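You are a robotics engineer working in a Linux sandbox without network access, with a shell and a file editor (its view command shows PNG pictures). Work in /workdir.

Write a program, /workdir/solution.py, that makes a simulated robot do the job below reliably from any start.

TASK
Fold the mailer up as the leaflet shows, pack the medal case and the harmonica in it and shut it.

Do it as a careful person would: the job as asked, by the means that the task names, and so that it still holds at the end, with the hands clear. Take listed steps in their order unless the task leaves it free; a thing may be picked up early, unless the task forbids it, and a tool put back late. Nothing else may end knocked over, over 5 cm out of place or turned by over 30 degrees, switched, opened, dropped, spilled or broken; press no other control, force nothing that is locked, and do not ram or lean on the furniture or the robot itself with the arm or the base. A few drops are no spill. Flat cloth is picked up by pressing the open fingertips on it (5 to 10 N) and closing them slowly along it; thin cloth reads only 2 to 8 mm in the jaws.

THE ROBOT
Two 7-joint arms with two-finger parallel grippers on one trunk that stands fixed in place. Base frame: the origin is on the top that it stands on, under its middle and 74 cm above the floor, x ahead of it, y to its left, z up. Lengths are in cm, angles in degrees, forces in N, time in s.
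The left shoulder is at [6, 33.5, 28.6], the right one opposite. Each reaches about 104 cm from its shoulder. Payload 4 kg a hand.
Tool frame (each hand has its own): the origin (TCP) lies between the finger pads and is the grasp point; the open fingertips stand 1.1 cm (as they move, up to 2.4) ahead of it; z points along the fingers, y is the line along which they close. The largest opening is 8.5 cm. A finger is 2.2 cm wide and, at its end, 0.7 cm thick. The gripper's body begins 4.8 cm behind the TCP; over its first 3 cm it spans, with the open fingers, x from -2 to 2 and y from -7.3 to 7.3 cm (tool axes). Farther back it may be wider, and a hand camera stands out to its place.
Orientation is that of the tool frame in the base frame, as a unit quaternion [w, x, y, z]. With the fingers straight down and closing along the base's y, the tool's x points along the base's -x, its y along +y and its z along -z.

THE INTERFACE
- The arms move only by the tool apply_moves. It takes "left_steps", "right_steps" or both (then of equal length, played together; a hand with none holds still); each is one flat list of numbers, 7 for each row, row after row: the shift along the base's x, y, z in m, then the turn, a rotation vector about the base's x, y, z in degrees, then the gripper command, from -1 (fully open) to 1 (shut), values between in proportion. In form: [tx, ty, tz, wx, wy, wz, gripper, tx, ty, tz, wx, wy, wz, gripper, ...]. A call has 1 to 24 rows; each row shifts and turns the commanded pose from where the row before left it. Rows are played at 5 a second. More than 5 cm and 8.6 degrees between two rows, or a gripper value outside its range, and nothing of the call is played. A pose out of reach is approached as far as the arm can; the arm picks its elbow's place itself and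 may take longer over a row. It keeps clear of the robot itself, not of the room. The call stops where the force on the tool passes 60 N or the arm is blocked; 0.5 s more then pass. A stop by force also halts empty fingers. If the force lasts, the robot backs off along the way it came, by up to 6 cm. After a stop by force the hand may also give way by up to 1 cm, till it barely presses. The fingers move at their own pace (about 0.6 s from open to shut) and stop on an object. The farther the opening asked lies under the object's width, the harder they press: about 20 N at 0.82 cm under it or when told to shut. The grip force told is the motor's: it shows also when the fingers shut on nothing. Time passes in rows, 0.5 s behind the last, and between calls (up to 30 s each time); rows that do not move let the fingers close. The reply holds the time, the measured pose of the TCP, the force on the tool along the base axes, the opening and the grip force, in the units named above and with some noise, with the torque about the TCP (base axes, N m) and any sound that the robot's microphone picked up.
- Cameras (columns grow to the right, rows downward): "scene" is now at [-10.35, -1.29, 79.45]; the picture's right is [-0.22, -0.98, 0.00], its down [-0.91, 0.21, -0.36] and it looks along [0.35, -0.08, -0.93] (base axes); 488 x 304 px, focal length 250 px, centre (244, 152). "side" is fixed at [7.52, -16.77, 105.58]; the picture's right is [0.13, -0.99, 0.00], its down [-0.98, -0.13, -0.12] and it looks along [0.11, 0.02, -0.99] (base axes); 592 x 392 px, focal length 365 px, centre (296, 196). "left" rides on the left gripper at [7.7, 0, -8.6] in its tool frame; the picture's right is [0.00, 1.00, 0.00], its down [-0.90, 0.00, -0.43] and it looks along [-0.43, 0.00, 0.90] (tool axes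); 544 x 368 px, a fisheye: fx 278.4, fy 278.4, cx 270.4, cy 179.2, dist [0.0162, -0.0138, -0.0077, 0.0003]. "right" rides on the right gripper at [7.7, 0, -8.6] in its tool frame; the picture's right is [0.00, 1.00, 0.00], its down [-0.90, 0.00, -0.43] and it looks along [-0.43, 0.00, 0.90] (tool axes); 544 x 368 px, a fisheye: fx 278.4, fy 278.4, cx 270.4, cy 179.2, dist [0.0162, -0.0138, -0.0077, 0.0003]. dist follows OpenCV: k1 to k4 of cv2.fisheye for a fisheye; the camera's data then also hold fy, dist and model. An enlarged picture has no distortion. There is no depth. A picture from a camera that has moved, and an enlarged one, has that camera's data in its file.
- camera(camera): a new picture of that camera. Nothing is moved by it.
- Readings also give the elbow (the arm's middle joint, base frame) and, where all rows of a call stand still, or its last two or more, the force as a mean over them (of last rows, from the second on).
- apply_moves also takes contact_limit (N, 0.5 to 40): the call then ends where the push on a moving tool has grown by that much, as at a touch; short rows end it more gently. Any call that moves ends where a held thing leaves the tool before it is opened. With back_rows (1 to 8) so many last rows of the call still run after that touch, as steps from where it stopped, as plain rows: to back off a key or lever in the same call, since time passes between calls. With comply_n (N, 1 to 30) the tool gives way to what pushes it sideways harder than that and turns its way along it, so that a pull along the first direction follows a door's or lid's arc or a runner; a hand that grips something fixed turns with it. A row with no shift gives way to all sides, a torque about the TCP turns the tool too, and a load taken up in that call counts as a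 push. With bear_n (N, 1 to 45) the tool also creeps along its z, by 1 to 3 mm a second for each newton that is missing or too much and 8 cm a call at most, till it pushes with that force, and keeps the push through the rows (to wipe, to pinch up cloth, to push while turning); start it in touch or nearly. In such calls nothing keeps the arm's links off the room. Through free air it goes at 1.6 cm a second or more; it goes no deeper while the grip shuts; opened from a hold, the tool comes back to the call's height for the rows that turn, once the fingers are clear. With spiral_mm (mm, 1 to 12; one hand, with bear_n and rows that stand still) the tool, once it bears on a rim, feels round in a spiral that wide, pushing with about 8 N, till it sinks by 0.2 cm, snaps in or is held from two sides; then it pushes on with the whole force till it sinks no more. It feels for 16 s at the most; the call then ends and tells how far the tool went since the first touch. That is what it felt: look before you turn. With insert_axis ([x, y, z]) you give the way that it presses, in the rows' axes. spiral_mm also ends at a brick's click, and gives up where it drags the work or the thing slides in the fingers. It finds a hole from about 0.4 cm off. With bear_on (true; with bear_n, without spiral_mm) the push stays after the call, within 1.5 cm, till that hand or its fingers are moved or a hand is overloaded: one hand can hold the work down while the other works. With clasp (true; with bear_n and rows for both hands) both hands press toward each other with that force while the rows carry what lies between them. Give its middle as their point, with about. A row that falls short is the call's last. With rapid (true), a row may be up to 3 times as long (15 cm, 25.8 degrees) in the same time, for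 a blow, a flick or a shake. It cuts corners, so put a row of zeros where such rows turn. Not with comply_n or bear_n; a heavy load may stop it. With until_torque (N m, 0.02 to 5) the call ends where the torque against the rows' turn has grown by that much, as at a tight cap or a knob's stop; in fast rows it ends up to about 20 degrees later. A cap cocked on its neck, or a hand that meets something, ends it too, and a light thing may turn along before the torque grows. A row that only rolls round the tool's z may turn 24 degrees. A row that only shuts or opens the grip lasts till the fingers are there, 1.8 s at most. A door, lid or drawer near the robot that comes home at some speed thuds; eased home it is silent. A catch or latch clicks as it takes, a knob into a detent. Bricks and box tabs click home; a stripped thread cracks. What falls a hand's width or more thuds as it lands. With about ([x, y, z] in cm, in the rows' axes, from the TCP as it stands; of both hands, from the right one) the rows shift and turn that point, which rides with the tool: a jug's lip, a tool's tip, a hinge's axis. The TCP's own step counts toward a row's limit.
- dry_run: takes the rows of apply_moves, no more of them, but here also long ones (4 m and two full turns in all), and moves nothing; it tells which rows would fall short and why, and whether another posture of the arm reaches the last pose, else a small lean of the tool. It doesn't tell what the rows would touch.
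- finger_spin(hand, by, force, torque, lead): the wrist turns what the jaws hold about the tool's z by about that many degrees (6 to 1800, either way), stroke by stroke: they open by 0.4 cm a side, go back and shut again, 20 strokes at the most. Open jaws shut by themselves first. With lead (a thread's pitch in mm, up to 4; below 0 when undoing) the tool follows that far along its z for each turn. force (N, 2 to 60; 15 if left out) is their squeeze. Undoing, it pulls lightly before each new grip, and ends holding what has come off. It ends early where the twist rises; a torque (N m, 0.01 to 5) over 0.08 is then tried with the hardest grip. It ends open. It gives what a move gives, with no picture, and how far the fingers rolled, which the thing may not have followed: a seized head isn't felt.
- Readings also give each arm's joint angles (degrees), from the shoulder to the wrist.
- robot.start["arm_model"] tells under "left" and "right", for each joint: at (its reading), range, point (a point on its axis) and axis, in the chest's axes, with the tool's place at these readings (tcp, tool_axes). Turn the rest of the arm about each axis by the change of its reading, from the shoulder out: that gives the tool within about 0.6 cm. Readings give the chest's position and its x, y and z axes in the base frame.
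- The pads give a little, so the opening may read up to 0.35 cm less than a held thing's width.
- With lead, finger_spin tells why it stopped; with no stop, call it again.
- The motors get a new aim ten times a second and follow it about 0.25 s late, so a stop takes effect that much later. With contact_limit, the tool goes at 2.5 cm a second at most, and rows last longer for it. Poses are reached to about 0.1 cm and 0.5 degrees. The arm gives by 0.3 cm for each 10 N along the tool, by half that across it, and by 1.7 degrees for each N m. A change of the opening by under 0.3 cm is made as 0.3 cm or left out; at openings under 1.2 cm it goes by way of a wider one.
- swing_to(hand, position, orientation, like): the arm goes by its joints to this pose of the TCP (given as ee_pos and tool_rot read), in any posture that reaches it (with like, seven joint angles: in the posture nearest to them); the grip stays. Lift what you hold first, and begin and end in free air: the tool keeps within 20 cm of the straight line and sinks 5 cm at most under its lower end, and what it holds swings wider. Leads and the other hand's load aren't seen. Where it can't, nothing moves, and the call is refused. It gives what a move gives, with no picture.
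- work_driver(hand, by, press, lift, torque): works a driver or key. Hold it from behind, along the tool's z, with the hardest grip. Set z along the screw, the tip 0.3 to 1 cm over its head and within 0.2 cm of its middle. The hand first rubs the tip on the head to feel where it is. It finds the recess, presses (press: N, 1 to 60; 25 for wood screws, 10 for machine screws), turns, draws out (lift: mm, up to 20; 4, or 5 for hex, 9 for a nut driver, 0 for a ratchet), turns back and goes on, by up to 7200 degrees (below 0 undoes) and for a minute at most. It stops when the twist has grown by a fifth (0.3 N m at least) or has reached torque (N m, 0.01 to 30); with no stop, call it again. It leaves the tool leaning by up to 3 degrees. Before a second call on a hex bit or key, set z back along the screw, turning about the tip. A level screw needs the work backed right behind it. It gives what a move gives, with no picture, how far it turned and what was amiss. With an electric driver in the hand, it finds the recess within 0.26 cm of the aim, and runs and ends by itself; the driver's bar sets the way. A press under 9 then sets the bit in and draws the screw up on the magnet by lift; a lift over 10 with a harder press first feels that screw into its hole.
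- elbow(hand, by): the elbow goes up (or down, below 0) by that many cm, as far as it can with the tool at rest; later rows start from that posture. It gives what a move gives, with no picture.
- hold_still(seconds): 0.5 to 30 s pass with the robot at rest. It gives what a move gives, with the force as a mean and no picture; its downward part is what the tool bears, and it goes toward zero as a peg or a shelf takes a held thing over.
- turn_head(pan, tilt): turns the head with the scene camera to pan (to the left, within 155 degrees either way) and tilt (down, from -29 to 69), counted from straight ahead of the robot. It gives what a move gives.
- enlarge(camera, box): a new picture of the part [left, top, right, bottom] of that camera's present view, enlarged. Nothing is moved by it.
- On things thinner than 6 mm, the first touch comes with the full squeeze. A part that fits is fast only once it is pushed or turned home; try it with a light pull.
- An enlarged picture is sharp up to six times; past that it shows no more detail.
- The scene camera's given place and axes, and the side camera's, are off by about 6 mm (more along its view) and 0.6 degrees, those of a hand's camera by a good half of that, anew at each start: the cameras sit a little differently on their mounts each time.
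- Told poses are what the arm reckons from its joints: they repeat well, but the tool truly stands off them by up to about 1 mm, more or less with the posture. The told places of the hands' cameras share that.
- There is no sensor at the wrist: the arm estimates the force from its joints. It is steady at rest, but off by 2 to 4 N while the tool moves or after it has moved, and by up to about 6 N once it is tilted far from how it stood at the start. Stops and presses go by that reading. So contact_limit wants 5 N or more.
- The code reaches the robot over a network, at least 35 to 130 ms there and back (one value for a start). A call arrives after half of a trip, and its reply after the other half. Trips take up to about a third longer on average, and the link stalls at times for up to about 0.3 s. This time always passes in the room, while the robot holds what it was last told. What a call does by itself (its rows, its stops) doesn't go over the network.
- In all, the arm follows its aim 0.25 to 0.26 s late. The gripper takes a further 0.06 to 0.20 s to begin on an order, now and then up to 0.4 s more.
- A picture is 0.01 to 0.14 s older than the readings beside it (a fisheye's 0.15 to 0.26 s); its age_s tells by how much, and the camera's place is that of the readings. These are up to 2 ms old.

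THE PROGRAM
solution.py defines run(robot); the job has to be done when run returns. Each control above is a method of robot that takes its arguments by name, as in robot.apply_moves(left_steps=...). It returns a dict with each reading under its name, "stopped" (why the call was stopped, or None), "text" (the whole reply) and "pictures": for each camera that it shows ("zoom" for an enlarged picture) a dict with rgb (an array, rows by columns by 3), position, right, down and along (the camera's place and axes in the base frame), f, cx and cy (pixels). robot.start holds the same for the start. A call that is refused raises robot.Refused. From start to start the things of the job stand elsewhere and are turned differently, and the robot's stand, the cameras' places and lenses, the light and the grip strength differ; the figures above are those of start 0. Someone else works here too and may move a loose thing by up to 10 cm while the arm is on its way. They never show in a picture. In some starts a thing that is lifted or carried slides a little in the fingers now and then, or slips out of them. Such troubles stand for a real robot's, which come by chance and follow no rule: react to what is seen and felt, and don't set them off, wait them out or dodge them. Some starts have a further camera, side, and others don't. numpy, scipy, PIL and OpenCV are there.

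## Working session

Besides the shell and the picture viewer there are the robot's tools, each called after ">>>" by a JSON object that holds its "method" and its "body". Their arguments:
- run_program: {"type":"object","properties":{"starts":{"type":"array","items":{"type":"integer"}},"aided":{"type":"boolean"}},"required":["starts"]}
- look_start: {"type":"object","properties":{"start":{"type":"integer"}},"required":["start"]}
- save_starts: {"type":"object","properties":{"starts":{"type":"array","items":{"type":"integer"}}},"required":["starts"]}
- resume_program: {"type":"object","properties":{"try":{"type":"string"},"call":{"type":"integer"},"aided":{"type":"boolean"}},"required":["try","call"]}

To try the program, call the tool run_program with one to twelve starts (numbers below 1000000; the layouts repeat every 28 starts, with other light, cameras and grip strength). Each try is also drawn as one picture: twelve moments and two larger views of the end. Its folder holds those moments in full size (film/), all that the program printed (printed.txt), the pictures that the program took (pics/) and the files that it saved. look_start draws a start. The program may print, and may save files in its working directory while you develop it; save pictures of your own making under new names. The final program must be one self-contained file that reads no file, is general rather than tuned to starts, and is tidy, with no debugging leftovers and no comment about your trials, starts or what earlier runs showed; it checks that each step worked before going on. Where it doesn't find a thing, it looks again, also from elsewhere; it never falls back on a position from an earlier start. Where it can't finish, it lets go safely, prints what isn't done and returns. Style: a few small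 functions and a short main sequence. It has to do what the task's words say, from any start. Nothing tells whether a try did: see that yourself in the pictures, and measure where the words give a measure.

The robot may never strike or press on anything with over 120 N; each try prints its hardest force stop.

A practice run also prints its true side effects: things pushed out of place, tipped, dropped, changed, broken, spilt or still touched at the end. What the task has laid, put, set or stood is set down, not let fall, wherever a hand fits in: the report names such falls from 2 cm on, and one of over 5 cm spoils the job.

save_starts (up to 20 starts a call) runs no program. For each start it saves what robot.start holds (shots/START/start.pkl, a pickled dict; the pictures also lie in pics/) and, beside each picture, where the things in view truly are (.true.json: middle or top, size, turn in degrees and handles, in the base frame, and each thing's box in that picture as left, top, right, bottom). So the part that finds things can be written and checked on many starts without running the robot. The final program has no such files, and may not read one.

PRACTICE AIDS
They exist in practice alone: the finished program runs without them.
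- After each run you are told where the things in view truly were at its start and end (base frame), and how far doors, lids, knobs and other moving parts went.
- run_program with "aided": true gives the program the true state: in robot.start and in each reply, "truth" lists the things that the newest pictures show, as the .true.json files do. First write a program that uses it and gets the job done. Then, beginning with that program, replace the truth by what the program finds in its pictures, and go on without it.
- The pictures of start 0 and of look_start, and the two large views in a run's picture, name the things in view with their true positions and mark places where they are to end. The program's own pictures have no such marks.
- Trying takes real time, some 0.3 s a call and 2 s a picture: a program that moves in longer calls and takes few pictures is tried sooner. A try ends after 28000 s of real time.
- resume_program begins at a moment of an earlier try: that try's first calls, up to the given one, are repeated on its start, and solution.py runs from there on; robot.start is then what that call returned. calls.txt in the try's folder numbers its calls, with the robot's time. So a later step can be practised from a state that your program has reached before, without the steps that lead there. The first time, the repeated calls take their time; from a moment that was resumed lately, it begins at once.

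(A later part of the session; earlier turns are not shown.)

```bash
cd /workdir; cat dev/see.py dev/eye.py
```

```text
AXES = "right", "down", "along"


def project(picture, points):
    """The columns and rows of these points in a plain or a fisheye picture."""
    x, y, z = ((points - picture["position"]) @ picture[axis] for axis in AXES)
    aslant = np.hypot(x, y) + 1e-9
    angle = np.minimum(np.arctan2(aslant, z), 1.5)
    if picture.get("model") == "fisheye":
        spread = angle * np.polyval([*picture["dist"][::-1], 1], angle ** 2) / aslant
    else:
        spread = np.tan(angle) / aslant
    columns = picture["cx"] - 0.5 + picture["f"] * spread * x
    rows = picture["cy"] - 0.5 + picture.get("fy", picture["f"]) * spread * y
    return columns.astype(np.float32), rows.astype(np.float32)


def shadow(camera, points):
    """Where the camera sees these points against the table."""
    return camera[:2] + (points[:, :2] - camera[:2]) / np.maximum(1 - points[:, 2:] / camera[2], 0.3)


def ramp(value, low, high):
    return np.clip((value - low) / (high - low), 0, 1).astype(np.float32)


class Plan:
    """A picture redrawn as it falls on the table's plane, with its colours told against the table's own."""

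    def __init__(self, picture, xs, ys, cell):
        self.camera, self.corner, self.cell = picture["position"], vec(xs[0], ys[0]), cell
        self.x, self.y = np.meshgrid(np.arange(*xs, cell), np.arange(*ys, cell), indexing="ij")
        points = np.dstack([self.x, self.y, 0 * self.x])
        rgb = cv2.remap(picture["rgb"], *project(picture, points), cv2.INTER_LINEAR)
        rays = (points - self.camera) / np.linalg.norm(points - self.camera, axis=2, keepdims=True)
        self.hidden = np.zeros(self.x.shape, bool)
        for *middle, radius in picture["robot"]:
            way = middle - self.camera
            if way @ way > (radius + 3.5) ** 2:
                self.hidden |= rays @ way > np.sqrt(way @ way - (radius + 0.6) ** 2)
        self.seen = rgb.any(axis=2) & ~self.hidden
        r, g, b = np.log(rgb + 4.0).transpose(2, 0, 1)
        self.grain = self.blur(abs(g - self.blur(g, 2.5)), 2.5)
        tone, lit = np.dstack([r - g, b - g, g]), self.seen & (g > 4) & (self.x < 36)
        lit[0, 0] = True
        smooth = tone[lit & (self.grain <= np.median(self.grain[lit]))]
        table = np.percentile(smooth, 15, axis=0, method="lower")
        for _ in range(3):
            table = np.percentile(smooth[abs(smooth[:, 1] - table[1]) < 0.04], 50, axis=0, method="lower")
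        tone[(rgb[..., 0] > 250) & (table[2] > np.log(215))] = table
        self.red, self.blue, self.light = (tone - table).transpose(2, 0, 1)

    def blur(self, values, width):
        return cv2.blur(values * 1.0, [int(width / self.cell) | 1] * 2)

    def tidy(self, values, how, width=1.0):
        return cv2.morphologyEx(values, how, np.ones([int(width / self.cell) | 1] * 2))

    def table(self):
        """The smooth stretches of the table's colour that reach to the robot's foot."""
        plain = self.seen & (self.grain < 0.035) & (np.hypot(self.blur(self.red, 1.5), self.blur(self.blue, 1.5)) < 0.035)
        parts, _ = ndimage.label(self.tidy(plain * 1.0, cv2.MORPH_OPEN, 2))
        return (parts > 0) & np.isin(parts, parts[(abs(self.x - 7) < 11) & (abs(self.y) < 40)])

    def card(self):
        """The votes for blue faces and for cut edges, which show as thin lines; what the faces enclose counts as hidden."""
        blueness = self.blue - self.red
        amount, sure = np.exp(self.light) * (np.exp(self.blue) - np.exp(self.red)), blueness > 0.6
        share = ramp(amount * self.blur(sure, 1) / (self.blur(amount * sure, 1) + 1e-6), 0.1, 0.9)
        lines, solid = self.tidy(blueness, cv2.MORPH_BLACKHAT), self.tidy(sure * 1.0, cv2.MORPH_CLOSE) > 0
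        self.seen &= solid | ~ndimage.binary_fill_holes(solid | self.hidden)
        faces = self.votes(np.maximum(share, self.blur(sure, 1) > 0.99))
        return np.dstack([faces, self.seen * (2 * ramp(lines, 0.1, 0.5) - 0.2)]).astype(np.float32)

    def item(self, name, by_edges):
        """The votes for the case's dark red or the harmonica's wood and metal; or, as metal may mirror the table, for what lies between edges."""
        reddish, warm = ramp(self.red, 0.08, 0.3), ramp(self.blue, -0.03, -0.15)
        if by_edges:
            slope = np.hypot(*np.gradient(self.blur(self.light, 0.3), self.cell))
            clear = self.blur((self.blue - self.red > 0.5) | ~self.seen, 1) == 0
            share = self.tidy(ramp(slope, 0.4, 0.8) * clear, cv2.MORPH_CLOSE, SIZE[name][1] + 0.7)
        elif name == "medal case":
            share = reddish * (1 - warm) * ramp(self.red, 0.85, 0.65)
        else:
            metal = np.maximum(ramp(self.blue, 0.03, 0.1), ramp(self.light, -0.9, -1.2)) * ramp(self.blue - self.red, 0.6, 0.4) * (1 - reddish)
            share = np.maximum(self.tidy(metal, cv2.MORPH_OPEN), reddish * warm * ramp(self.light, -0.2, -0.4))
        return self.votes(self.tidy(share, cv2.MORPH_CLOSE))[..., None] * (0.6 if by_edges else 1)

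    def votes(self, share):
        """1 for, -1 against, and next to nothing where the place is hidden."""
        return np.where(self.seen, 2 * share - 1, -0.02).astype(np.float32)

    def paint(self, shapes):
        """A mask of these convex shapes, where the camera sees them."""
        mask = np.zeros(self.x.shape, np.uint8)
        for corners in shapes:
            sixteenths = np.round(16 * (shadow(self.camera, corners) - self.corner)[:, ::-1] / self.cell).astype(np.int32)
            cv2.fillConvexPoly(mask, cv2.convexHull(sixteenths), 250, cv2.LINE_AA, 4)
        return cv2.erode(mask, None) / np.float32(250)


def frame_of(state):
    return Frame(state["x"], state["y"], wrap(state["yaw"]))


def mailer_mask(plan, state):
    """Where the mailer's blue faces should be seen, and where the cut edges of what stands up."""
    box, faces, rims = frame_of(state), [], []
    for name, (corners, normal) in folded(box, state).items():
        corners = box.at(0, 0) + (corners - box.at(0, 0)) * state["size"]
        half = normal * np.sign(normal @ (plan.camera - corners[0])) * CARD / 2
        faces.append(corners + half)
        if name in RIMS and abs(normal[2]) < 0.7 and state.get(name.split()[0] + " outer", 0) < 45 and state.get("lid", 0) < 45:
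            rims += [np.vstack([corners[i:i + 2] + 1.3 * half, corners[i:i + 2] - 1.3 * half]) for i in RIMS[name]]
    return np.dstack([plan.paint(faces), plan.paint(rims)])


def search(plan, votes, mask_of, state, yaws):
    """The best of all places in the plan at these turns, with its score."""
    best = -np.inf, state
    for yaw in yaws:
        mask = mask_of(plan, {**state, "yaw": yaw})
        left, top, width, height = cv2.boundingRect(mask.any(axis=2).astype(np.uint8))
        room = cv2.copyMakeBorder(votes, *[20] * 4, cv2.BORDER_CONSTANT, value=0)
        _, score, _, (column, row) = cv2.minMaxLoc(cv2.matchTemplate(room, mask[top:top + height, left:left + width], cv2.TM_CCORR))
        if score > best[0]:
            best = score, {**state, "x": state["x"] + (row - 20 - top) * plan.cell, "y": state["y"] + (column - 20 - left) * plan.cell, "yaw": yaw}
    return best


def climb(score, state, moves):
    """Try one change after the other, in ever smaller steps, while the score grows."""
    best = score(state)
    for size in (1, 0.5, 0.25, 0.12, 0.06):
        for _ in range(8):
            before = best
            for move, sign in itertools.product(moves, (1, -1)):
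                trial = {**state, **{name: state[name] + sign * size * by for name, by in move.items()}}
                if (value := score(trial)) > best:
                    best, state = value, trial
            if best == before:
                break
    return state


def window(camera, state, margin, creases=()):
    """The bounds in x and in y within which the camera sees the mailer, whatever the angles of these creases."""
    states = [state] + [{**state, name: angle} for name in creases for angle in np.linspace(*creases[name], 3)]
    spots = shadow(camera, np.vstack([corners for s in states for corners, _ in folded(frame_of(s), s).values()]))
    return np.column_stack([spots.min(axis=0) - margin, spots.max(axis=0) + margin])


def fit_mailer(picture, state, spread, creases=(), size=False):
    """The mailer's place, and each crease's angle within its range, that explain the picture best; and how well they do."""
    rough = Plan(picture, *window(picture["position"], state, 22), 0.5)
    for turns in np.arange(-spread, spread + 1, 3), (-3, -1.5, 0, 1.5, 3):
        _, state = search(rough, rough.card() * np.float32((1, 0)), mailer_mask, state, np.add(turns, state["yaw"]))
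    plan = Plan(picture, *window(picture["position"], state, 4, creases), 0.1)
    votes, moves = plan.card(), [{"x": 0.6}, {"y": 0.6}, {"yaw": 2}] + [{"size": 0.01}] * size
    tied = [{"x": 0.6, "front": -5.5, "back": 1.6}, {"back": 3, "lid": -4.2}]

    def score(trial):
        return np.vdot(votes, mailer_mask(plan, trial))

    for _ in range(2):
        state = climb(score, state, moves)
        for name in creases:
            state = max(({**state, name: angle} for angle in np.arange(*creases[name], 3)), key=score)
    state = climb(score, state, moves + [{name: 3} for name in creases] + [move for move in tied if {*move} <= {*creases, "x"}])
    mask = mailer_mask(plan, state)[..., 0] * plan.seen
    return state, np.vdot(votes[..., 0], mask) / (mask.sum() + 1)


def item_mask(plan, state):
    """The item's outline counts for it, and a band round it against it."""
    def block(margin):
        length, width, height = SIZE[state["name"]]
        corners = itertools.product((-length / 2 - margin, length / 2 + margin), (-width / 2 - margin, width / 2 + margin), (0.2, height - 0.2))
        return plan.paint([np.array([frame_of(state).at(u, v, z + state["z"]) for u, v, z in corners])])

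    inside, band = block(-0.1), block(1.6) - block(-0.1)
    return (inside / (inside.sum() + 1) - band / (band.sum() + 1))[..., None] / 2


def fit_item(picture, name, xs, ys, z=0.0, by_edges=False):
    """The best place for the item within these bounds, and a score that is 1 for a plain sight of it."""
    rough, state = Plan(picture, xs, ys, 0.4), {"name": name, "x": np.mean(xs), "y": np.mean(ys), "z": z}
    _, state = search(rough, rough.item(name, by_edges), item_mask, state, range(0, 180, 10))
    plan = Plan(picture, state["x"] + vec(-14, 14), state["y"] + vec(-14, 14), 0.12)
    votes = plan.item(name, by_edges)

    def score(trial):
        return np.vdot(votes, item_mask(plan, trial))

    state = climb(score, state, [{"x": 1}, {"y": 1}, {"yaw": 8}])
    mask = item_mask(plan, state)
    return frame_of(state), 2 * min(np.vdot(votes, mask.clip(0, 1)), np.vdot(votes, mask.clip(-1, 0)))


def hiding(arms):
    """Balls over all of the robot that can stand in a camera's way."""
    bases = [ball for hand in SIDE for ball in chain(shoulder(hand) * (1, 1, 0), shoulder(hand), 4.7)]
    return arms.balls("left") + arms.balls("right") + bases + chain((0, 0, 0), (0, 0, 11), 4.7) + chain((2.5, 0, 15), (-13, 0, 62), 3.1)


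def camera_error(picture, seen, box):
    """How far the camera stands off its told place (in its own axes) and is turned, if the mailer seen so lies at box."""
    turn = wrap(box.yaw - seen["yaw"])
    place = box.at(0, 0) + spin(turn) @ (picture["position"] - frame_of(seen).at(0, 0)) / seen["size"]
    return vec(*[(place - picture["position"]) @ picture[axis] for axis in AXES], turn)


class Eye:
    """Keeps what the cameras have shown of the table, the mailer and the two items."""

    def __init__(self, arms):
        self.arms, self.places, self.stands = arms, {}, []
        self.errors = {camera: np.zeros(4) for camera in ("scene", *SIDE)}
        self.mailer = {"x": 15.0, "y": 0.0, "yaw": 0.0, "size": 1.0}

    def picture(self, camera, bounds=None):
        """A new picture, enlarged on these bounds if any, with the camera's error taken out as far as it is known."""
        if camera in SIDE:
            self.arms.wait(0.5)
        if bounds is None:
            picture = self.arms.call("camera", camera=camera)["pictures"][camera]
        else:
            spots = np.column_stack(project(self.wide, np.array(list(itertools.product(*bounds, [0])))))
            box = np.clip([spots.min(axis=0), spots.max(axis=0)], 0, self.wide["rgb"].shape[1::-1]).astype(int)
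            picture = self.arms.call("enlarge", camera=camera, box=box.ravel().tolist())["pictures"]["zoom"]
        *offset, turn = self.errors[camera]
        place = picture["position"] + sum(by * picture[axis] for by, axis in zip(offset, AXES))
        return {**picture, **{axis: spin(turn) @ picture[axis] for axis in AXES}, "position": place, "robot": hiding(self.arms)}

    def look_round(self, x=14):
        """Pictures by the head, and by each hand both ways from beside its arm's base."""
        pictures = [self.picture("scene")]
        for camera, hand in itertools.product((160, -20), SIDE):
            self.arms.glide(hand, aside(hand, camera, x))
            pictures.append(self.picture(hand))
        return pictures + [self.picture("scene")]

    def survey(self):
        self.arms.call("turn_head", pan=0, tilt=69)
        pictures = self.look_round()
        self.wide = pictures[0]
        self.mailer, _ = fit_mailer(self.wide, self.mailer, 180)
        plans = [Plan(picture, (-40, 70), (-80, 80), 0.5) for picture in pictures]
        self.map, table = plans[0], np.any([plan.table() for plan in plans], axis=0)
        self.bare = ndimage.distance_transform_edt(table) * self.map.cell
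        unknown = self.map.hidden & ~np.any([plan.seen for plan in plans], axis=0)
        free = table | unknown | (mailer_mask(self.map, self.mailer)[..., 0] > 0.5)
        self.arms.room, behind = (self.free_room(free, way) for way in (1, -1))
        crowded = (table & (self.map.x > self.arms.room + 5)).sum() * self.map.cell ** 2 > 50
        x = self.arms.room + 1 if crowded else behind - 1
        self.stands = [ball for z in range(2, 27, 3) for ball in chain((x, -70, z), (x, 50, z), 1, 41)]
        for name in SIZE:
            self.find(name, pictures)
        return self.box()

    def free_room(self, free, way):
        """The x up to which the table is free ahead (1) or behind (-1)."""
        lane, ahead = abs(self.map.y[0] + 12) < 28, way * (self.map.x - 8)
        blocked = ndimage.binary_opening(~free, np.ones((int(14 / self.map.cell), 1))) & (ahead > 0)
        return 8 + way * (np.median(np.where(blocked, ahead, np.inf).min(axis=0)[lane & blocked.any(axis=0)]) + 1)

    def is_bare(self, place, radius):
        return self.bare[tuple(((place.at(0, 0)[:2] - self.map.corner) / self.map.cell).astype(int))] > radius

    def expect(self, state):
        self.mailer.update(state)
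        self.arms.scenery = self.stands + mailer_balls(self.mailer)

    def box(self, guess=None, creases=None):
        """Look at the mailer, and measure the walls and the lid that stand and these creases, each within its range."""
        self.mailer.update({"x": guess.x, "y": guess.y, "yaw": guess.yaw} if guess else {})
        creases = {**{name: self.mailer[name] + vec(-9, 10) for name in ("front", "back", "lid") if name in self.mailer}, **(creases or {})}
        for attempt in tries("the mailer is not seen", 5):
            before, lost = frame_of(self.mailer), attempt == 2
            picture = self.picture("scene", None if lost else window(self.wide["position"], self.mailer, 4, creases))
            state, match = fit_mailer(picture, self.mailer, 180 if lost else 30, creases)
            if match > 0.45:
                self.expect(state)
                if frame_of(state).near(before, 2.5, 6):
                    return frame_of(state)

    def angle(self, crease, low=-15, high=120):
        self.box(creases={crease: (low, high)})
        return self.mailer[crease]

    def lid_is_down(self, box):
        """Seen from the side, as the head looks too steeply down to tell."""
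        self.arms.glide("left", raised(half_level(box), 12))
        state, _ = fit_mailer(self.picture("left"), self.mailer, 9, {"lid": (0, 96), "tuck": (30, 100)})
        self.arms.glide("left", aside("left"))
        return state["lid"] > 83

    def calibrate(self):
        """Each hand looks at the flat blank from two opposite rolls, whose errors cancel; that sets all cameras right."""
        for _ in tries("the mailer does not lie still"):
            before, views = self.box(), []
            for hand in SIDE:
                tip = vec(max(before.x, 20), np.clip(before.y, -10, 10), 18)
                for turn in (90 * SIDE[hand], -90 * SIDE[hand]):
                    self.arms.reach(hand, (tip, aim(bearing(hand, tip) + turn), 0), 18)
                    views.append((hand, self.picture(hand)))
                self.arms.rest(hand, 18)
            views.append(("scene", self.picture("scene", window(self.wide["position"], self.mailer, 4))))
            fits = [fit_mailer(picture, self.mailer, 6, size=True)[0] for _, picture in views]
            if frame_of(fits[-1]).near(before, 0.6, 1.5):
                break
        middles = [p["position"] + (frame_of(s).at(0, 0) - p["position"]) / s["size"] for (_, p), s in zip(views[:-1], fits)]
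        box = Frame(*np.mean(middles, axis=0)[:2], before.yaw + np.mean([wrap(s["yaw"] - before.yaw) for s in fits]))
        self.arms.room += box.x - before.x
        for camera in self.errors:
            self.errors[camera] += np.mean([camera_error(p, s, box) for (name, p), s in zip(views, fits) if name == camera], axis=0)
        return self.box(box)

    def find(self, name, pictures=None):
        """Search the whole table for the item, and again from other places and farther out if it is not seen."""
        for attempt in tries(f"the {name} is not seen"):
            fits = [fit_item(p, name, (-12, 32 + 5 * attempt), (-76, 76)) for p in pictures or self.look_round((14, 24, 2)[attempt])]
            self.places[name], match = max(fits, key=lambda fit: fit[1] - max(fit[0].x - 31, 0) / 25)
            if match > 0.28:
                return
            pictures = None

    def sees(self, name, camera, place, reach=16, z=0.0):
        """Whether that camera shows the item about that place; if so, its place is noted."""
        bounds = place.x + vec(-reach, reach), place.y + vec(-reach, reach)
        picture = self.picture(camera, bounds if camera == "scene" else None)
        found, match = max((fit_item(picture, name, *bounds, z, by_edges) for by_edges in (False, True)), key=lambda fit: fit[1])
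        if match > 0.15:
            self.places[name] = found
        return match > 0.15
```

```bash
cd /workdir; cat dev/items.py dev/steps.py
```

```text
GRIP_HEIGHT = {"medal case": 0.3, "harmonica": 0.6}
PACKING_GRIPS = {"medal case": [(0, 0, (lean, 0)) for lean in (12, 16, 8, 20)], "harmonica": [(0, 0, (lean, 0)) for lean in range(-12, 29, 4)]}
ANY_GRIP = list(itertools.product((0, -2.5, 2.5), (0, -12, 12), itertools.product(range(-48, 37, 4), (0, -10, 10, -20, 20))))
SQUEEZE = -1.3


def grip_pose(item, place, lean, spare=3.0, lift=0.0):
    """Across the item, with the camera toward the place's u and the hand leaning toward u and v."""
    gap = SIZE[item][1] + spare
    return place.pose(0, 0, GRIP_HEIGHT[item] + vec(1.1, gap / 2) @ abs(np.sin(np.radians(lean))) + lift, 0, *lean, gap)


def room_for(hand, pose, obstacles):
    """The hand's clearance there and a little higher; below 0 if the arm cannot take the pose."""
    if not easy(hand, *pose[:2]) or stretch(hand, *raised(pose, 15)[:2]) > 69 or abs(roll(hand, pose)) > 150:
        return -1
    return min(clearance(hand, raised(pose, by), obstacles) for by in (0, 4))


def grips(item, place, ways, obstacles, least=1.6):
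    """Hand, place turned the way that its camera is to look, and lean, of all grips that fit; the best first."""
    merits = {}
    for hand, turn, (along, skew, lean) in itertools.product(SIDE, (0, 180), ways):
        turned = place.beyond(along, 0, turn + skew)
        room = room_for(hand, grip_pose(item, turned, lean), obstacles[hand])
        if room > least:
            askew = abs(lean[0]) / 40 + abs(lean[1]) * SIZE[item][1] / 45 + abs(skew) / 12 + abs(along) / 5
            merits[hand, turned, lean] = min(room, 3) - askew - abs(place.y - 33 * SIDE[hand]) / 200
    return sorted(merits, key=merits.get, reverse=True)


def pick_up(arms, eye, item, hand, place, lean):
    """Whether the item has been lifted; it may lie elsewhere by now, or be missed."""
    before = eye.places[item]
    try:
        arms.reach(hand, grip_pose(item, place, lean, lift=4), 9)
    except Trouble:
        arms.dead_ends.append(corner(hand, grip_pose(item, place, lean)))
        return False
    if not eye.sees(item, hand, before):
        return False
    found = eye.places[item]
    turn = wrap(2 * (found.yaw - before.yaw)) / 2
    place = Frame(*(found.at(0, 0) + spin(turn) @ (place.at(0, 0) - before.at(0, 0)))[:2], place.yaw + turn)
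    if not found.near(before, 3.5) or abs(turn) > 20 or room_for(hand, grip_pose(item, place, lean), arms.obstacles(hand)) < 0:
        return False
    arms.go(hand, *[grip_pose(item, place, lean, lift=z) for z in (4, 2.5)], step=2)
    if arms.go(hand, grip_pose(item, place, lean), step=0.5, contact_limit=12):
        arms.go(hand, *[grip_pose(item, place, lean, SQUEEZE)] * 4, step=0.3, go_on=True)
    arms.go(hand, arms.pose(hand, 3 * UP), step=1)
    return arms.laden(hand)


def set_down(arms, hand, item, place, lean, height=0.0, spare=1.6):
    arms.go(hand, grip_pose(item, place, lean, SQUEEZE, height + 2), step=1)
    arms.go(hand, grip_pose(item, place, lean, SQUEEZE, height - 0.1), step=0.3, contact_limit=7)
    arms.go(hand, *[arms.pose(hand, gap=SIZE[item][1] + spare)] * 4)


def in_the_way(place, turned, margin=0):
    """Whether the blank will sweep over the place; it needs more room where it has to be turned round."""
    ends = place.at(-4.5, 0), place.at(4.5, 0)
    return any(-35 - margin < y < 32 + margin or turned and y > 0 and np.hypot(x - 22, y) < 39 + margin for x, y, _ in ends)


def within_reach(arms, item, choices):
    return (grip for grip in choices if arms.can_reach(grip[0], grip_pose(item, *grip[1:])))


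def parking_plan(arms, eye, item, turned, obstacles):
    """A grip, and a bare spot out of the way where that grip can leave the item so that it is easy to pack later."""
    place, other = eye.places[item], next(eye.places[name] for name in SIZE if name != item)
    spots = [Frame(x, y, 0) for x in range(4, 29, 2) for y in range(-66, 67, 2)]
    spots = [p.beyond(0, 0, yaw) for p in spots if eye.is_bare(p, 6.5) and not p.near(other, 14) for yaw in range(0, 360, 30)]
    spots = sorted((p for p in spots if not in_the_way(p, turned, 2)), key=lambda p: np.hypot(p.x - 24, p.y) + abs(p.y - place.y) / 2)
    for hand, way, lean in within_reach(arms, item, grips(item, place, ANY_GRIP, obstacles, 0.7)):
        for spot in spots:
            pose = grip_pose(item, spot, lean)
            if room_for(hand, pose, obstacles[hand]) > 1.8 and grips(item, spot, PACKING_GRIPS[item], obstacles, 2)[2:] and arms.can_reach(hand, pose):
                return (hand, way, lean), spot
    raise Trouble(f"there is no way to put the {item} aside")


def packing_grip(arms, eye, item, turned=False):
    """Put the item aside, if need be, till it lies out of the way and fit to be packed; the grip for that."""
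    for _ in tries(f"the {item} is not put aside", 6):
        obstacles = {hand: arms.obstacles(hand) for hand in SIDE}
        if not in_the_way(eye.places[item], turned):
            for grip in within_reach(arms, item, grips(item, eye.places[item], PACKING_GRIPS[item], obstacles)):
                return grip
        (hand, way, lean), spot = parking_plan(arms, eye, item, turned, obstacles)
        if pick_up(arms, eye, item, hand, way, lean) and arms.reach(hand, grip_pose(item, spot, lean, SQUEEZE, 3), 4):
            set_down(arms, hand, item, spot, lean)
            arms.go(hand, grip_pose(item, spot, lean, lift=4), step=1)
            eye.places[item] = spot
        seen = eye.sees(item, hand, eye.places[item])
        arms.rest(hand, 9)
        if not seen:
            eye.find(item)


def packed_place(item, hand, box, lean):
    """Place, lean, height and spare opening: the case on the floor, and the harmonica across it, as no hand fits beside it."""
    if item == "medal case":
        return box.beyond(0.3, 0, 180), (12, 0), CARD, 1.6
    return box.beyond(-1.9, 0, -90 * SIDE[hand]), lean, CARD + SIZE["medal case"][2], 0.9


def lower_into(arms, eye, item, hand, lean):
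    """Carry the item over the box and see how it sits in the fingers; set it down, unless it is lost on the way."""
    for _ in tries("the box does not stand still"):
        box = eye.box()
        place, lean, height, spare = packed_place(item, hand, box, lean)
        front, above = by_the_front(box, grip_pose(item, place, lean, SQUEEZE), 0)
        beside = front[0] + (2, 20 * SIDE[hand], -4), *front[1:]
        carried = arms.reach(hand, unfolded(hand, beside, bearing(hand, beside[0])), 4) and arms.reach(hand, front, 10.6)
        if not carried or eye.box().near(box, 0.6, 3):
            break
    if arms.laden(hand) and arms.go(hand, above, step=2.5):
        if eye.sees(item, hand, place, 9, 7.3) and (seen := eye.places[item]).near(place, 3):
            place = Frame(2 * place.x - seen.x, 2 * place.y - seen.y, place.yaw)
        set_down(arms, hand, item, place, lean, height, spare)
        arms.snap('set down')
    leave(arms, hand, box, 0)
    return height


def put_in(arms, eye, item):
    for _ in tries(f"the {item} is not packed", 5):
        hand, way, lean = packing_grip(arms, eye, item)
        height = 0
        if pick_up(arms, eye, item, hand, way, lean):
            height = lower_into(arms, eye, item, hand, lean)
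        else:
            arms.rest(hand, 9)
        if not eye.sees(item, "scene", eye.box(), 12, height):
            eye.find(item)
        if eye.places[item].near(eye.box(), 6):
            return


def blend(a, b, count=12):
    return [Frame(a.x + k * (b.x - a.x), a.y + k * (b.y - a.y), a.yaw + k * wrap(b.yaw - a.yaw), a.side) for k in np.linspace(0, 1, count)]


def by_finger(pose, other_toward):
    """The pose that puts one finger's tip, not the middle, at the place; the other finger lies toward that point."""
    tip, rot, gap = pose
    return tip + np.sign(rot[:, 1] @ (other_toward - tip)) * gap / 2 * rot[:, 1], rot, gap


def drag(arms, hand, poses):
    """Press the open fingertips on the card and slide it over the table; it follows only in part."""
    arms.hold(hand, poses[0], 12, 22)
    arms.go(hand, *poses[1:], step=1.2, bear_n=22)
    arms.lift(hand)


def flap_pose(hand, box, u=0, gap=OPEN):
    pose = box.of(hand).pose(u, 19.5, CARD, 90, gap=gap)
    return pose if easy(hand, *pose[:2]) else unfolded(hand, pose, box.yaw - 90 * SIDE[hand])


def drag_poses(hand, way, lid_up):
    """Where to press while the blank goes that way, clear of the post and of what stands up."""
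    if not lid_up:
        ahead = max(14.5 - min(f.x for f in way), 0)
        return [Frame(f.x + ahead, f.y, 0).of(hand).pose(0, 0, CARD, -90, gap=OPEN) for f in way]
    if way[0].x < 6:
        return [flap_pose(hand, f, -1, 7) for f in way]
    return [Frame(f.x + max(7 - way[0].x, -3), f.y - 4.5, 0).pose(0, 0, CARD, -160, gap=OPEN) for f in way]


def hold_flap(arms, hand, box):
    arms.hold(hand, flap_pose(hand, box), 9, 38)


def hold_middle(arms, hand, box):
    arms.hold(hand, own_side(box).pose(2.5 if abs(box.yaw) > 90 else 1, -6.5, CARD, 30, gap=OPEN), 12, 38)


def let_go(arms, hand, box, outward=0):
    arms.insist(hand, arms.pose(hand, 1.5 * UP), arms.pose(hand, (0, outward * SIDE[hand], 2)), go_on=False)
    arms.rest(hand)


def behind_lid(box, deg, r, lag=0.0, camera=0, lean=0):
    out, up = polar(r, deg)
    return box.pose(HALF_U + out + 1.1, 0, up - lag, camera, lean)


def rising(top):
    """The angles through which a pad drags a flat flap's edge up: slowly at first, so that it grips."""
    return 0, 0, 0, 0, 1, 2, 4, 6, *range(9, top + 1, 3)


def hold_lid(arms, hand, box):
    arms.hold(hand, box.pose(15.5, 1, CARD, 180, gap=OPEN), 9, 38)


def prise_tuck(arms, box):
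    """Drag the flat tuck's edge up; it then stays far enough off the table for a finger to catch it from below."""
    crease = box.beyond(LONG - TUCK, -4)
    arms.reach("right", behind_lid(crease, 0, TUCK + 0.8), 12)
    arms.go("right", *[behind_lid(crease, a, TUCK - 0.9) for a in rising(48)], step=0.6, go_on=True)
    arms.snap('t48')
    arms.go("right", *[behind_lid(crease, a, TUCK + 0.8) for a in (48, 25, 0)], step=1, go_on=True)


def lift_lid(arms, box, start):
    """Take the lid over by the tuck's edge as far as the post allows; it stays up at less than half of that."""
    top = np.interp(HALF_U + box.at(0, 0) @ spin(box.yaw)[:, 0], (2, 5.3, 16), (40, 88, 120))
    f, first = box.beyond(0, -1.5), max(start, 3.4)
    way = [behind_lid(f, a, LONG - 0.75, 1.3, 180, np.interp(a, (60, 110), (0, 18))) for a in (first, *np.linspace(first, top, 26))]
    arms.reach("right", behind_lid(f, first, LONG + 1, 1.3, 180), 12 if start < 5 else 24)
    arms.go("right", *way[:10], step=0.8, go_on=True)
    arms.snap('lid41')
    arms.go("right", *way[10:], step=1.6, go_on=True)
    arms.snap('lid top')
    arms.wait(8)
    arms.go("right", *way[:11:-1], raised(way[12], 6), step=3.5, go_on=True)
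    arms.snap('lid')
    arms.rest("right", 24)


def own_side(box):
    """The box's frame with v toward the right of the table."""
    return Frame(box.x, box.y, box.yaw, -1 if abs(box.yaw) < 90 else 1)


def handle_pose(f, gap=0.0):
    return f.pose(-HALF_U, 5.5, 2.9, -90, gap=gap)


def at_front_wall(f, deg, r, lag=0.0, lean=-6.0, gap=4.0):
    """The outer pad's tip on the front wall, which stands at deg, so far from its crease."""
    out, up = polar(r, deg)
    return by_finger(f.pose(-HALF_U - out, 5.5, up - lag, -90, lean, gap=gap), f.at(20, 0))


def lift_front_wall(arms, f):
    """Drag the flat front wall's edge up with one pad, catch it with the pad's face, and end pinching it upright."""
    arms.reach("right", at_front_wall(f, 0, WALL + 0.8), 10)
    arms.go("right", *[at_front_wall(f, a, WALL - 1.1) for a in rising(39)], step=0.6, go_on=True)
    arms.snap('fw39')
    arms.go("right", *[at_front_wall(f, a, WALL + 0.8, lag) for a, lag in ((39, 0), (28, 0), (17, 1.4))], step=1, go_on=True)
    arms.snap('fw17')
    push = [at_front_wall(f, a, WALL - np.interp(a, (20, 60), (0.4, 0)), np.interp(a, (50, 88), (1.3, 3.37)), np.interp(a, (30, 70), (-6, 0)),
                          np.interp(a, (50, 88), (4, 2))) for a in (17, 20, *range(23, 89, 5))]
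    arms.go("right", *push, handle_pose(f, 0.3), *[handle_pose(f)] * 3, step=0.6, go_on=True)
    arms.snap('pinched')


def carry(arms, hand, grip, *stations):
    frames = [f for a, b in zip(stations, stations[1:]) for f in blend(a, b)]
    return arms.insist(hand, *map(grip, frames), step=1.5, turn=5, go_on=False)


def let_go_of_front_wall(arms, f):
    way = [at_front_wall(f, a, r, lean=0, gap=gap) for a, r, gap in ((86, 2.9, 1.5), (60, 3.3, 5), (24, 7, 5))]
    arms.insist("right", *way, step=1.5, go_on=False)
    arms.rest("right")


def crease_front_wall(arms, box):
    """Fold the front wall far past upright, so that it stays up when it springs back."""
    f = box.beyond(0, -4)
    way = [at_front_wall(f, a, r, lean=0) for a, r in ((18, 7.2), (28, 4.6), (60, 4.2), (86, 5.1), (105, 5.2), (125, 5.2), (141, 5), (150, 5))]
    arms.reach("left", way[0], 10)
    arms.go("left", *way[1:], step=0.7, go_on=True)
    arms.wait(11)
    arms.snap('fw over')
    arms.go("left", *way[:2:-1], *[at_front_wall(f, 55, 5, lag, 0) for lag in (0, -6)], step=1.2, go_on=True)
    arms.snap('fw')
    arms.rest("left")


def crease_back_wall(arms, box, start):
    """Take the lid over by its edge, and press the back wall far past upright from behind."""
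    up = [behind_lid(box, a, LONG - 0.4, 1.8) for a in np.arange(start, 121, 4)]
    over = [behind_lid(box, *p) for p in ((122, 16), (122, 7.5), (135, 6.6), (146.5, 6))]
    arms.reach("left", behind_lid(box, start, LONG + 1.3, 1.8), 12 if start == 0 else 26)
    arms.go("left", *up, *over, step=1.6, go_on=True)
    arms.wait(11)
    arms.snap('bw over')
    arms.go("left", *over[::-1], *[behind_lid(box, a, LONG - 0.4, 1.8) for a in range(120, 69, -10)], behind_lid(box, 70, 29), step=2, go_on=True)
    arms.snap('bw')
    arms.rest("left", 27)


def by_the_front(box, pose, slant):
    """Two poses on the way down to this one that keep the hand off the upright lid."""
    return [(np.append(pose[0][:2], z) + box.at(-by, 0) - box.at(0, 0), *pose[1:]) for by, z in ((4.5, 9), (slant, 7.8))]


def enter(arms, hand, box, pose, slant=1.3):
    front, above = by_the_front(box, pose, slant)
    arms.reach(hand, front, OVER_LID)
    arms.go(hand, above, pose, step=2.5, go_on=True)


def leave(arms, hand, box, slant=1.3):
    arms.insist(hand, *by_the_front(box, arms.pose(hand), slant)[::-1], step=2.5, go_on=False)
    arms.rest(hand, OVER_LID)


def hold_floor(arms, hand, box):
    enter(arms, hand, box, box.of(hand).pose(-2.3, 9.3, CARD + 0.5, 180, 7.5, gap=OPEN))
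    arms.press(hand, 38)


EAR_WAY = [(-3.3, 16), (-3.3, 13.1), (-1.25, 13.1), (1, 12.9), (2.5, 11.5), (3.4, 9.6), (4, 7.7), (3.3, 6.0), (2.3, 5.4)]


def ear_pose(hand, box, end, inward, v, z=2.9):
    """A shut finger by the front (end -1) or back (end 1) ear; at the back the hand leans out, under the lid's wing."""
    f = box.of(hand)
    if end > 0:
        return unfolded(hand, f.pose(5.8 - inward, v, z, 180, 0, 58), box.yaw, int(np.interp(inward, (-2, 2), (-16, 0))))
    return unfolded(hand, f.pose(inward - 5.8, v + 0.6, z, 180), box.yaw, -3)


def fold_ear(arms, hand, box, end):
    """Fold the ear far in; then stroke its top edge inward, which sets its wall upright again."""
    way = [ear_pose(hand, box, end, *p) for p in EAR_WAY]
    arms.reach(hand, way[0], 13)
    arms.go(hand, *way[1:], step=1, go_on=True)
    arms.snap('ear155')
    arms.wait(8)
    arms.go(hand, *way[:4:-1], *[ear_pose(hand, box, end, *p) for p in ((3.4, 12), (3.4, 12, 8.5), (2.1, 8, 8.5))], step=1.5, go_on=True)
    low = 5.85 + 0.1 * end
    arms.go(hand, *[ear_pose(hand, box, end, d, 8, z) for d, z in [(2.1, low + 0.55)] * 2 + [(3.9, low)] * 2], step=0.5, go_on=True)
    arms.go(hand, ear_pose(hand, box, end, 3.9, 8, 8.5), ear_pose(hand, box, end, 2.2, 16, 8.5), go_on=True)
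    arms.snap('ear')
    arms.rest(hand)


def edge_pose(crease, length, deg, lag=0.0):
    """The outer pad at the edge of a flap that stands at deg; the crease's frame points out along the flat flap."""
    out, up = polar(length, deg)
    return by_finger(crease.pose(out, 0, up - lag, 90, 6, gap=4), crease.at(-20, 0))


def prise_inner_wall(arms, hand, box):
    """Drag the flat flap's edge up with the pad, let it spring back, and bend it farther with the pad's face."""
    crease = box.of(hand).beyond(0.6, 16.03, 90)
    arms.reach(hand, edge_pose(crease, WALL + 0.8, 0), 10)
    arms.go(hand, *[edge_pose(crease, WALL - 1.1, a) for a in rising(51)], step=0.6, go_on=True)
    arms.snap('p1')
    arms.go(hand, *[edge_pose(crease, WALL + 0.8, *p) for p in ((51, 0), (28, 0), (8, 0.8))], step=1, go_on=True)
    arms.go(hand, *[edge_pose(crease, WALL - 0.5, a, np.interp(a, (40, 65), (0.65, 1.6))) for a in (8, 8, 10, *range(15, 71, 5))], step=0.6, go_on=True)
    arms.snap('p3')
    arms.go(hand, *[edge_pose(crease, WALL + 0.8, a, 1.6) for a in (70, 50, 25)], step=1.5, go_on=True)
    arms.snap('p4')
    arms.rest(hand)


def straddle(hand, box, inner, inner_z, outer, outer_z):
    """The two pads' tips at these distances from the box's middle and these heights."""
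    lean, gap = azimuth((outer - inner, inner_z - outer_z)), np.hypot(outer - inner, inner_z - outer_z)
    return unfolded(hand, box.of(hand).pose(-0.3, (inner + outer) / 2, (inner_z + outer_z) / 2, 180, 0, lean, gap), box.yaw, -9)


SCOOP_WAY = [(23.5, 0.7, 10), (22.4, 0.7, 10), (21.4, 1.6, 14), (20.3, 3.1, 18), (19.1, 5.3, 18), (17.2, 6.9, 12)]
RAISE_WAY = [(14.9, 8.4, 15.5, 8.4), (12.5, 9.3, 14, 9.3), (10, 9.4, 13, 9.4), (7.3, 8.7, 11.5, 8.7), (5.8, 8.2, 8.45, 7.6)]
CRUSH_WAY = [(5.7, 7.8, 8.45, 7.1), (5.6, 7.2, 8.2, 6.6), (5.4, 6.7, 7.9, 6.25), *[(5.2, 6.7, 7.7, 6.25)] * 3]
STRADDLE_WAY = [(6, 6.3, 8.4, 7.1), (6.4, 6.2, 13, 7.3), (6.4, 6.2, 13, 5.2)]
CATCH_WAY = [(8, 10, 10, 10), (10.3, 9, 16.5, 8), (10.3, 7.2, 16.5, 3.4), (7.4, 7.2, 11.6, 4.9)]
WIPE_WAY = [(6.4, 6.2, 9.6, 5.6), (7.9, 6.45, 9.6, 5.95), (7.9, 5.1, 9.6, 5.1), (7.4, 3.5, 9.6, 3.5), (6.9, 0.9, 9.7, 0.9), (8.1, 0.9, 9.6, 0.9)]
PINCH_WAY = [(8.62, 0.9, 9.38, 0.9), *[(9, 0.9, 9, 0.9)] * 4, (9, 0.5, 9, 0.5), *[(7.3, 0.8, 10.7, 0.8)] * 3, (7.3, 8, 10.7, 8)]


def keep_lid_back(arms, hand, box):
    """Lean the holding hand on the lid, whose wing would else catch the side as that comes up."""
    tip, rot, gap = arms.pose(hand)
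    arms.go(hand, (tip, turned_by(*6 * spin(box.yaw)[:, 1]) @ rot, gap), turn=1.2, bear_n=32, bear_on=True)


def work_wall(arms, hand, box, way):
    for p in way:
        arms.insist(hand, straddle(hand, box, *p), step=0.5)
    arms.snap('part')


def raise_side(arms, hand, box):
    """Scoop the side up, and crush its top creases over the ears."""
    scoop = [unfolded(hand, box.of(hand).pose(-0.3, v, z, 180, 0, lean), box.yaw, -9) for v, z, lean in SCOOP_WAY]
    arms.reach(hand, scoop[0], 5)
    arms.go(hand, *scoop[1:], *[straddle(hand, box, *p) for p in RAISE_WAY], step=1, go_on=True)
    work_wall(arms, hand, box, CRUSH_WAY)


def roll_inner_wall(arms, hand, box):
    """Straddle the side and wipe its inner wall down; if a finger comes down on its top, the side is caught anew."""
    for attempt in tries(f"the {hand} inner wall is not rolled in"):
        work_wall(arms, hand, box, (CATCH_WAY if attempt else STRADDLE_WAY) + WIPE_WAY[:2])
        if arms.insist(hand, *[straddle(hand, box, *p) for p in WIPE_WAY[2:4]], step=0.5, contact_limit=38):
            return work_wall(arms, hand, box, WIPE_WAY[4:])


def seat_tabs(arms, hand, box):
    """Pinch the double wall, which brings its tabs over their slots, and press on its top."""
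    work_wall(arms, hand, box, PINCH_WAY)
    arms.go(hand, *[straddle(hand, box, 8.9, z, 8.9, z) for z in (8, 8, 8, 8, 6.9, 6.1, 6.1, 6.1, 8.5)], step=0.4, go_on=True)
    arms.snap('seated')


def side_grip(box, gap=0.0, z=0.9):
    return box.of("right").pose(-2.5, 9.0, z, 180, 4, gap=gap)


def take_wall(arms, hand, box):
    enter(arms, hand, box, side_grip(box, 3.4))
    arms.go(hand, *[side_grip(box)] * 4, go_on=True)


def let_go_of_wall(arms, hand, box):
    arms.lift(hand, 0.6)
    arms.insist(hand, *[side_grip(box, 3, 1.2)] * 3, go_on=False)
    leave(arms, hand, box)
```

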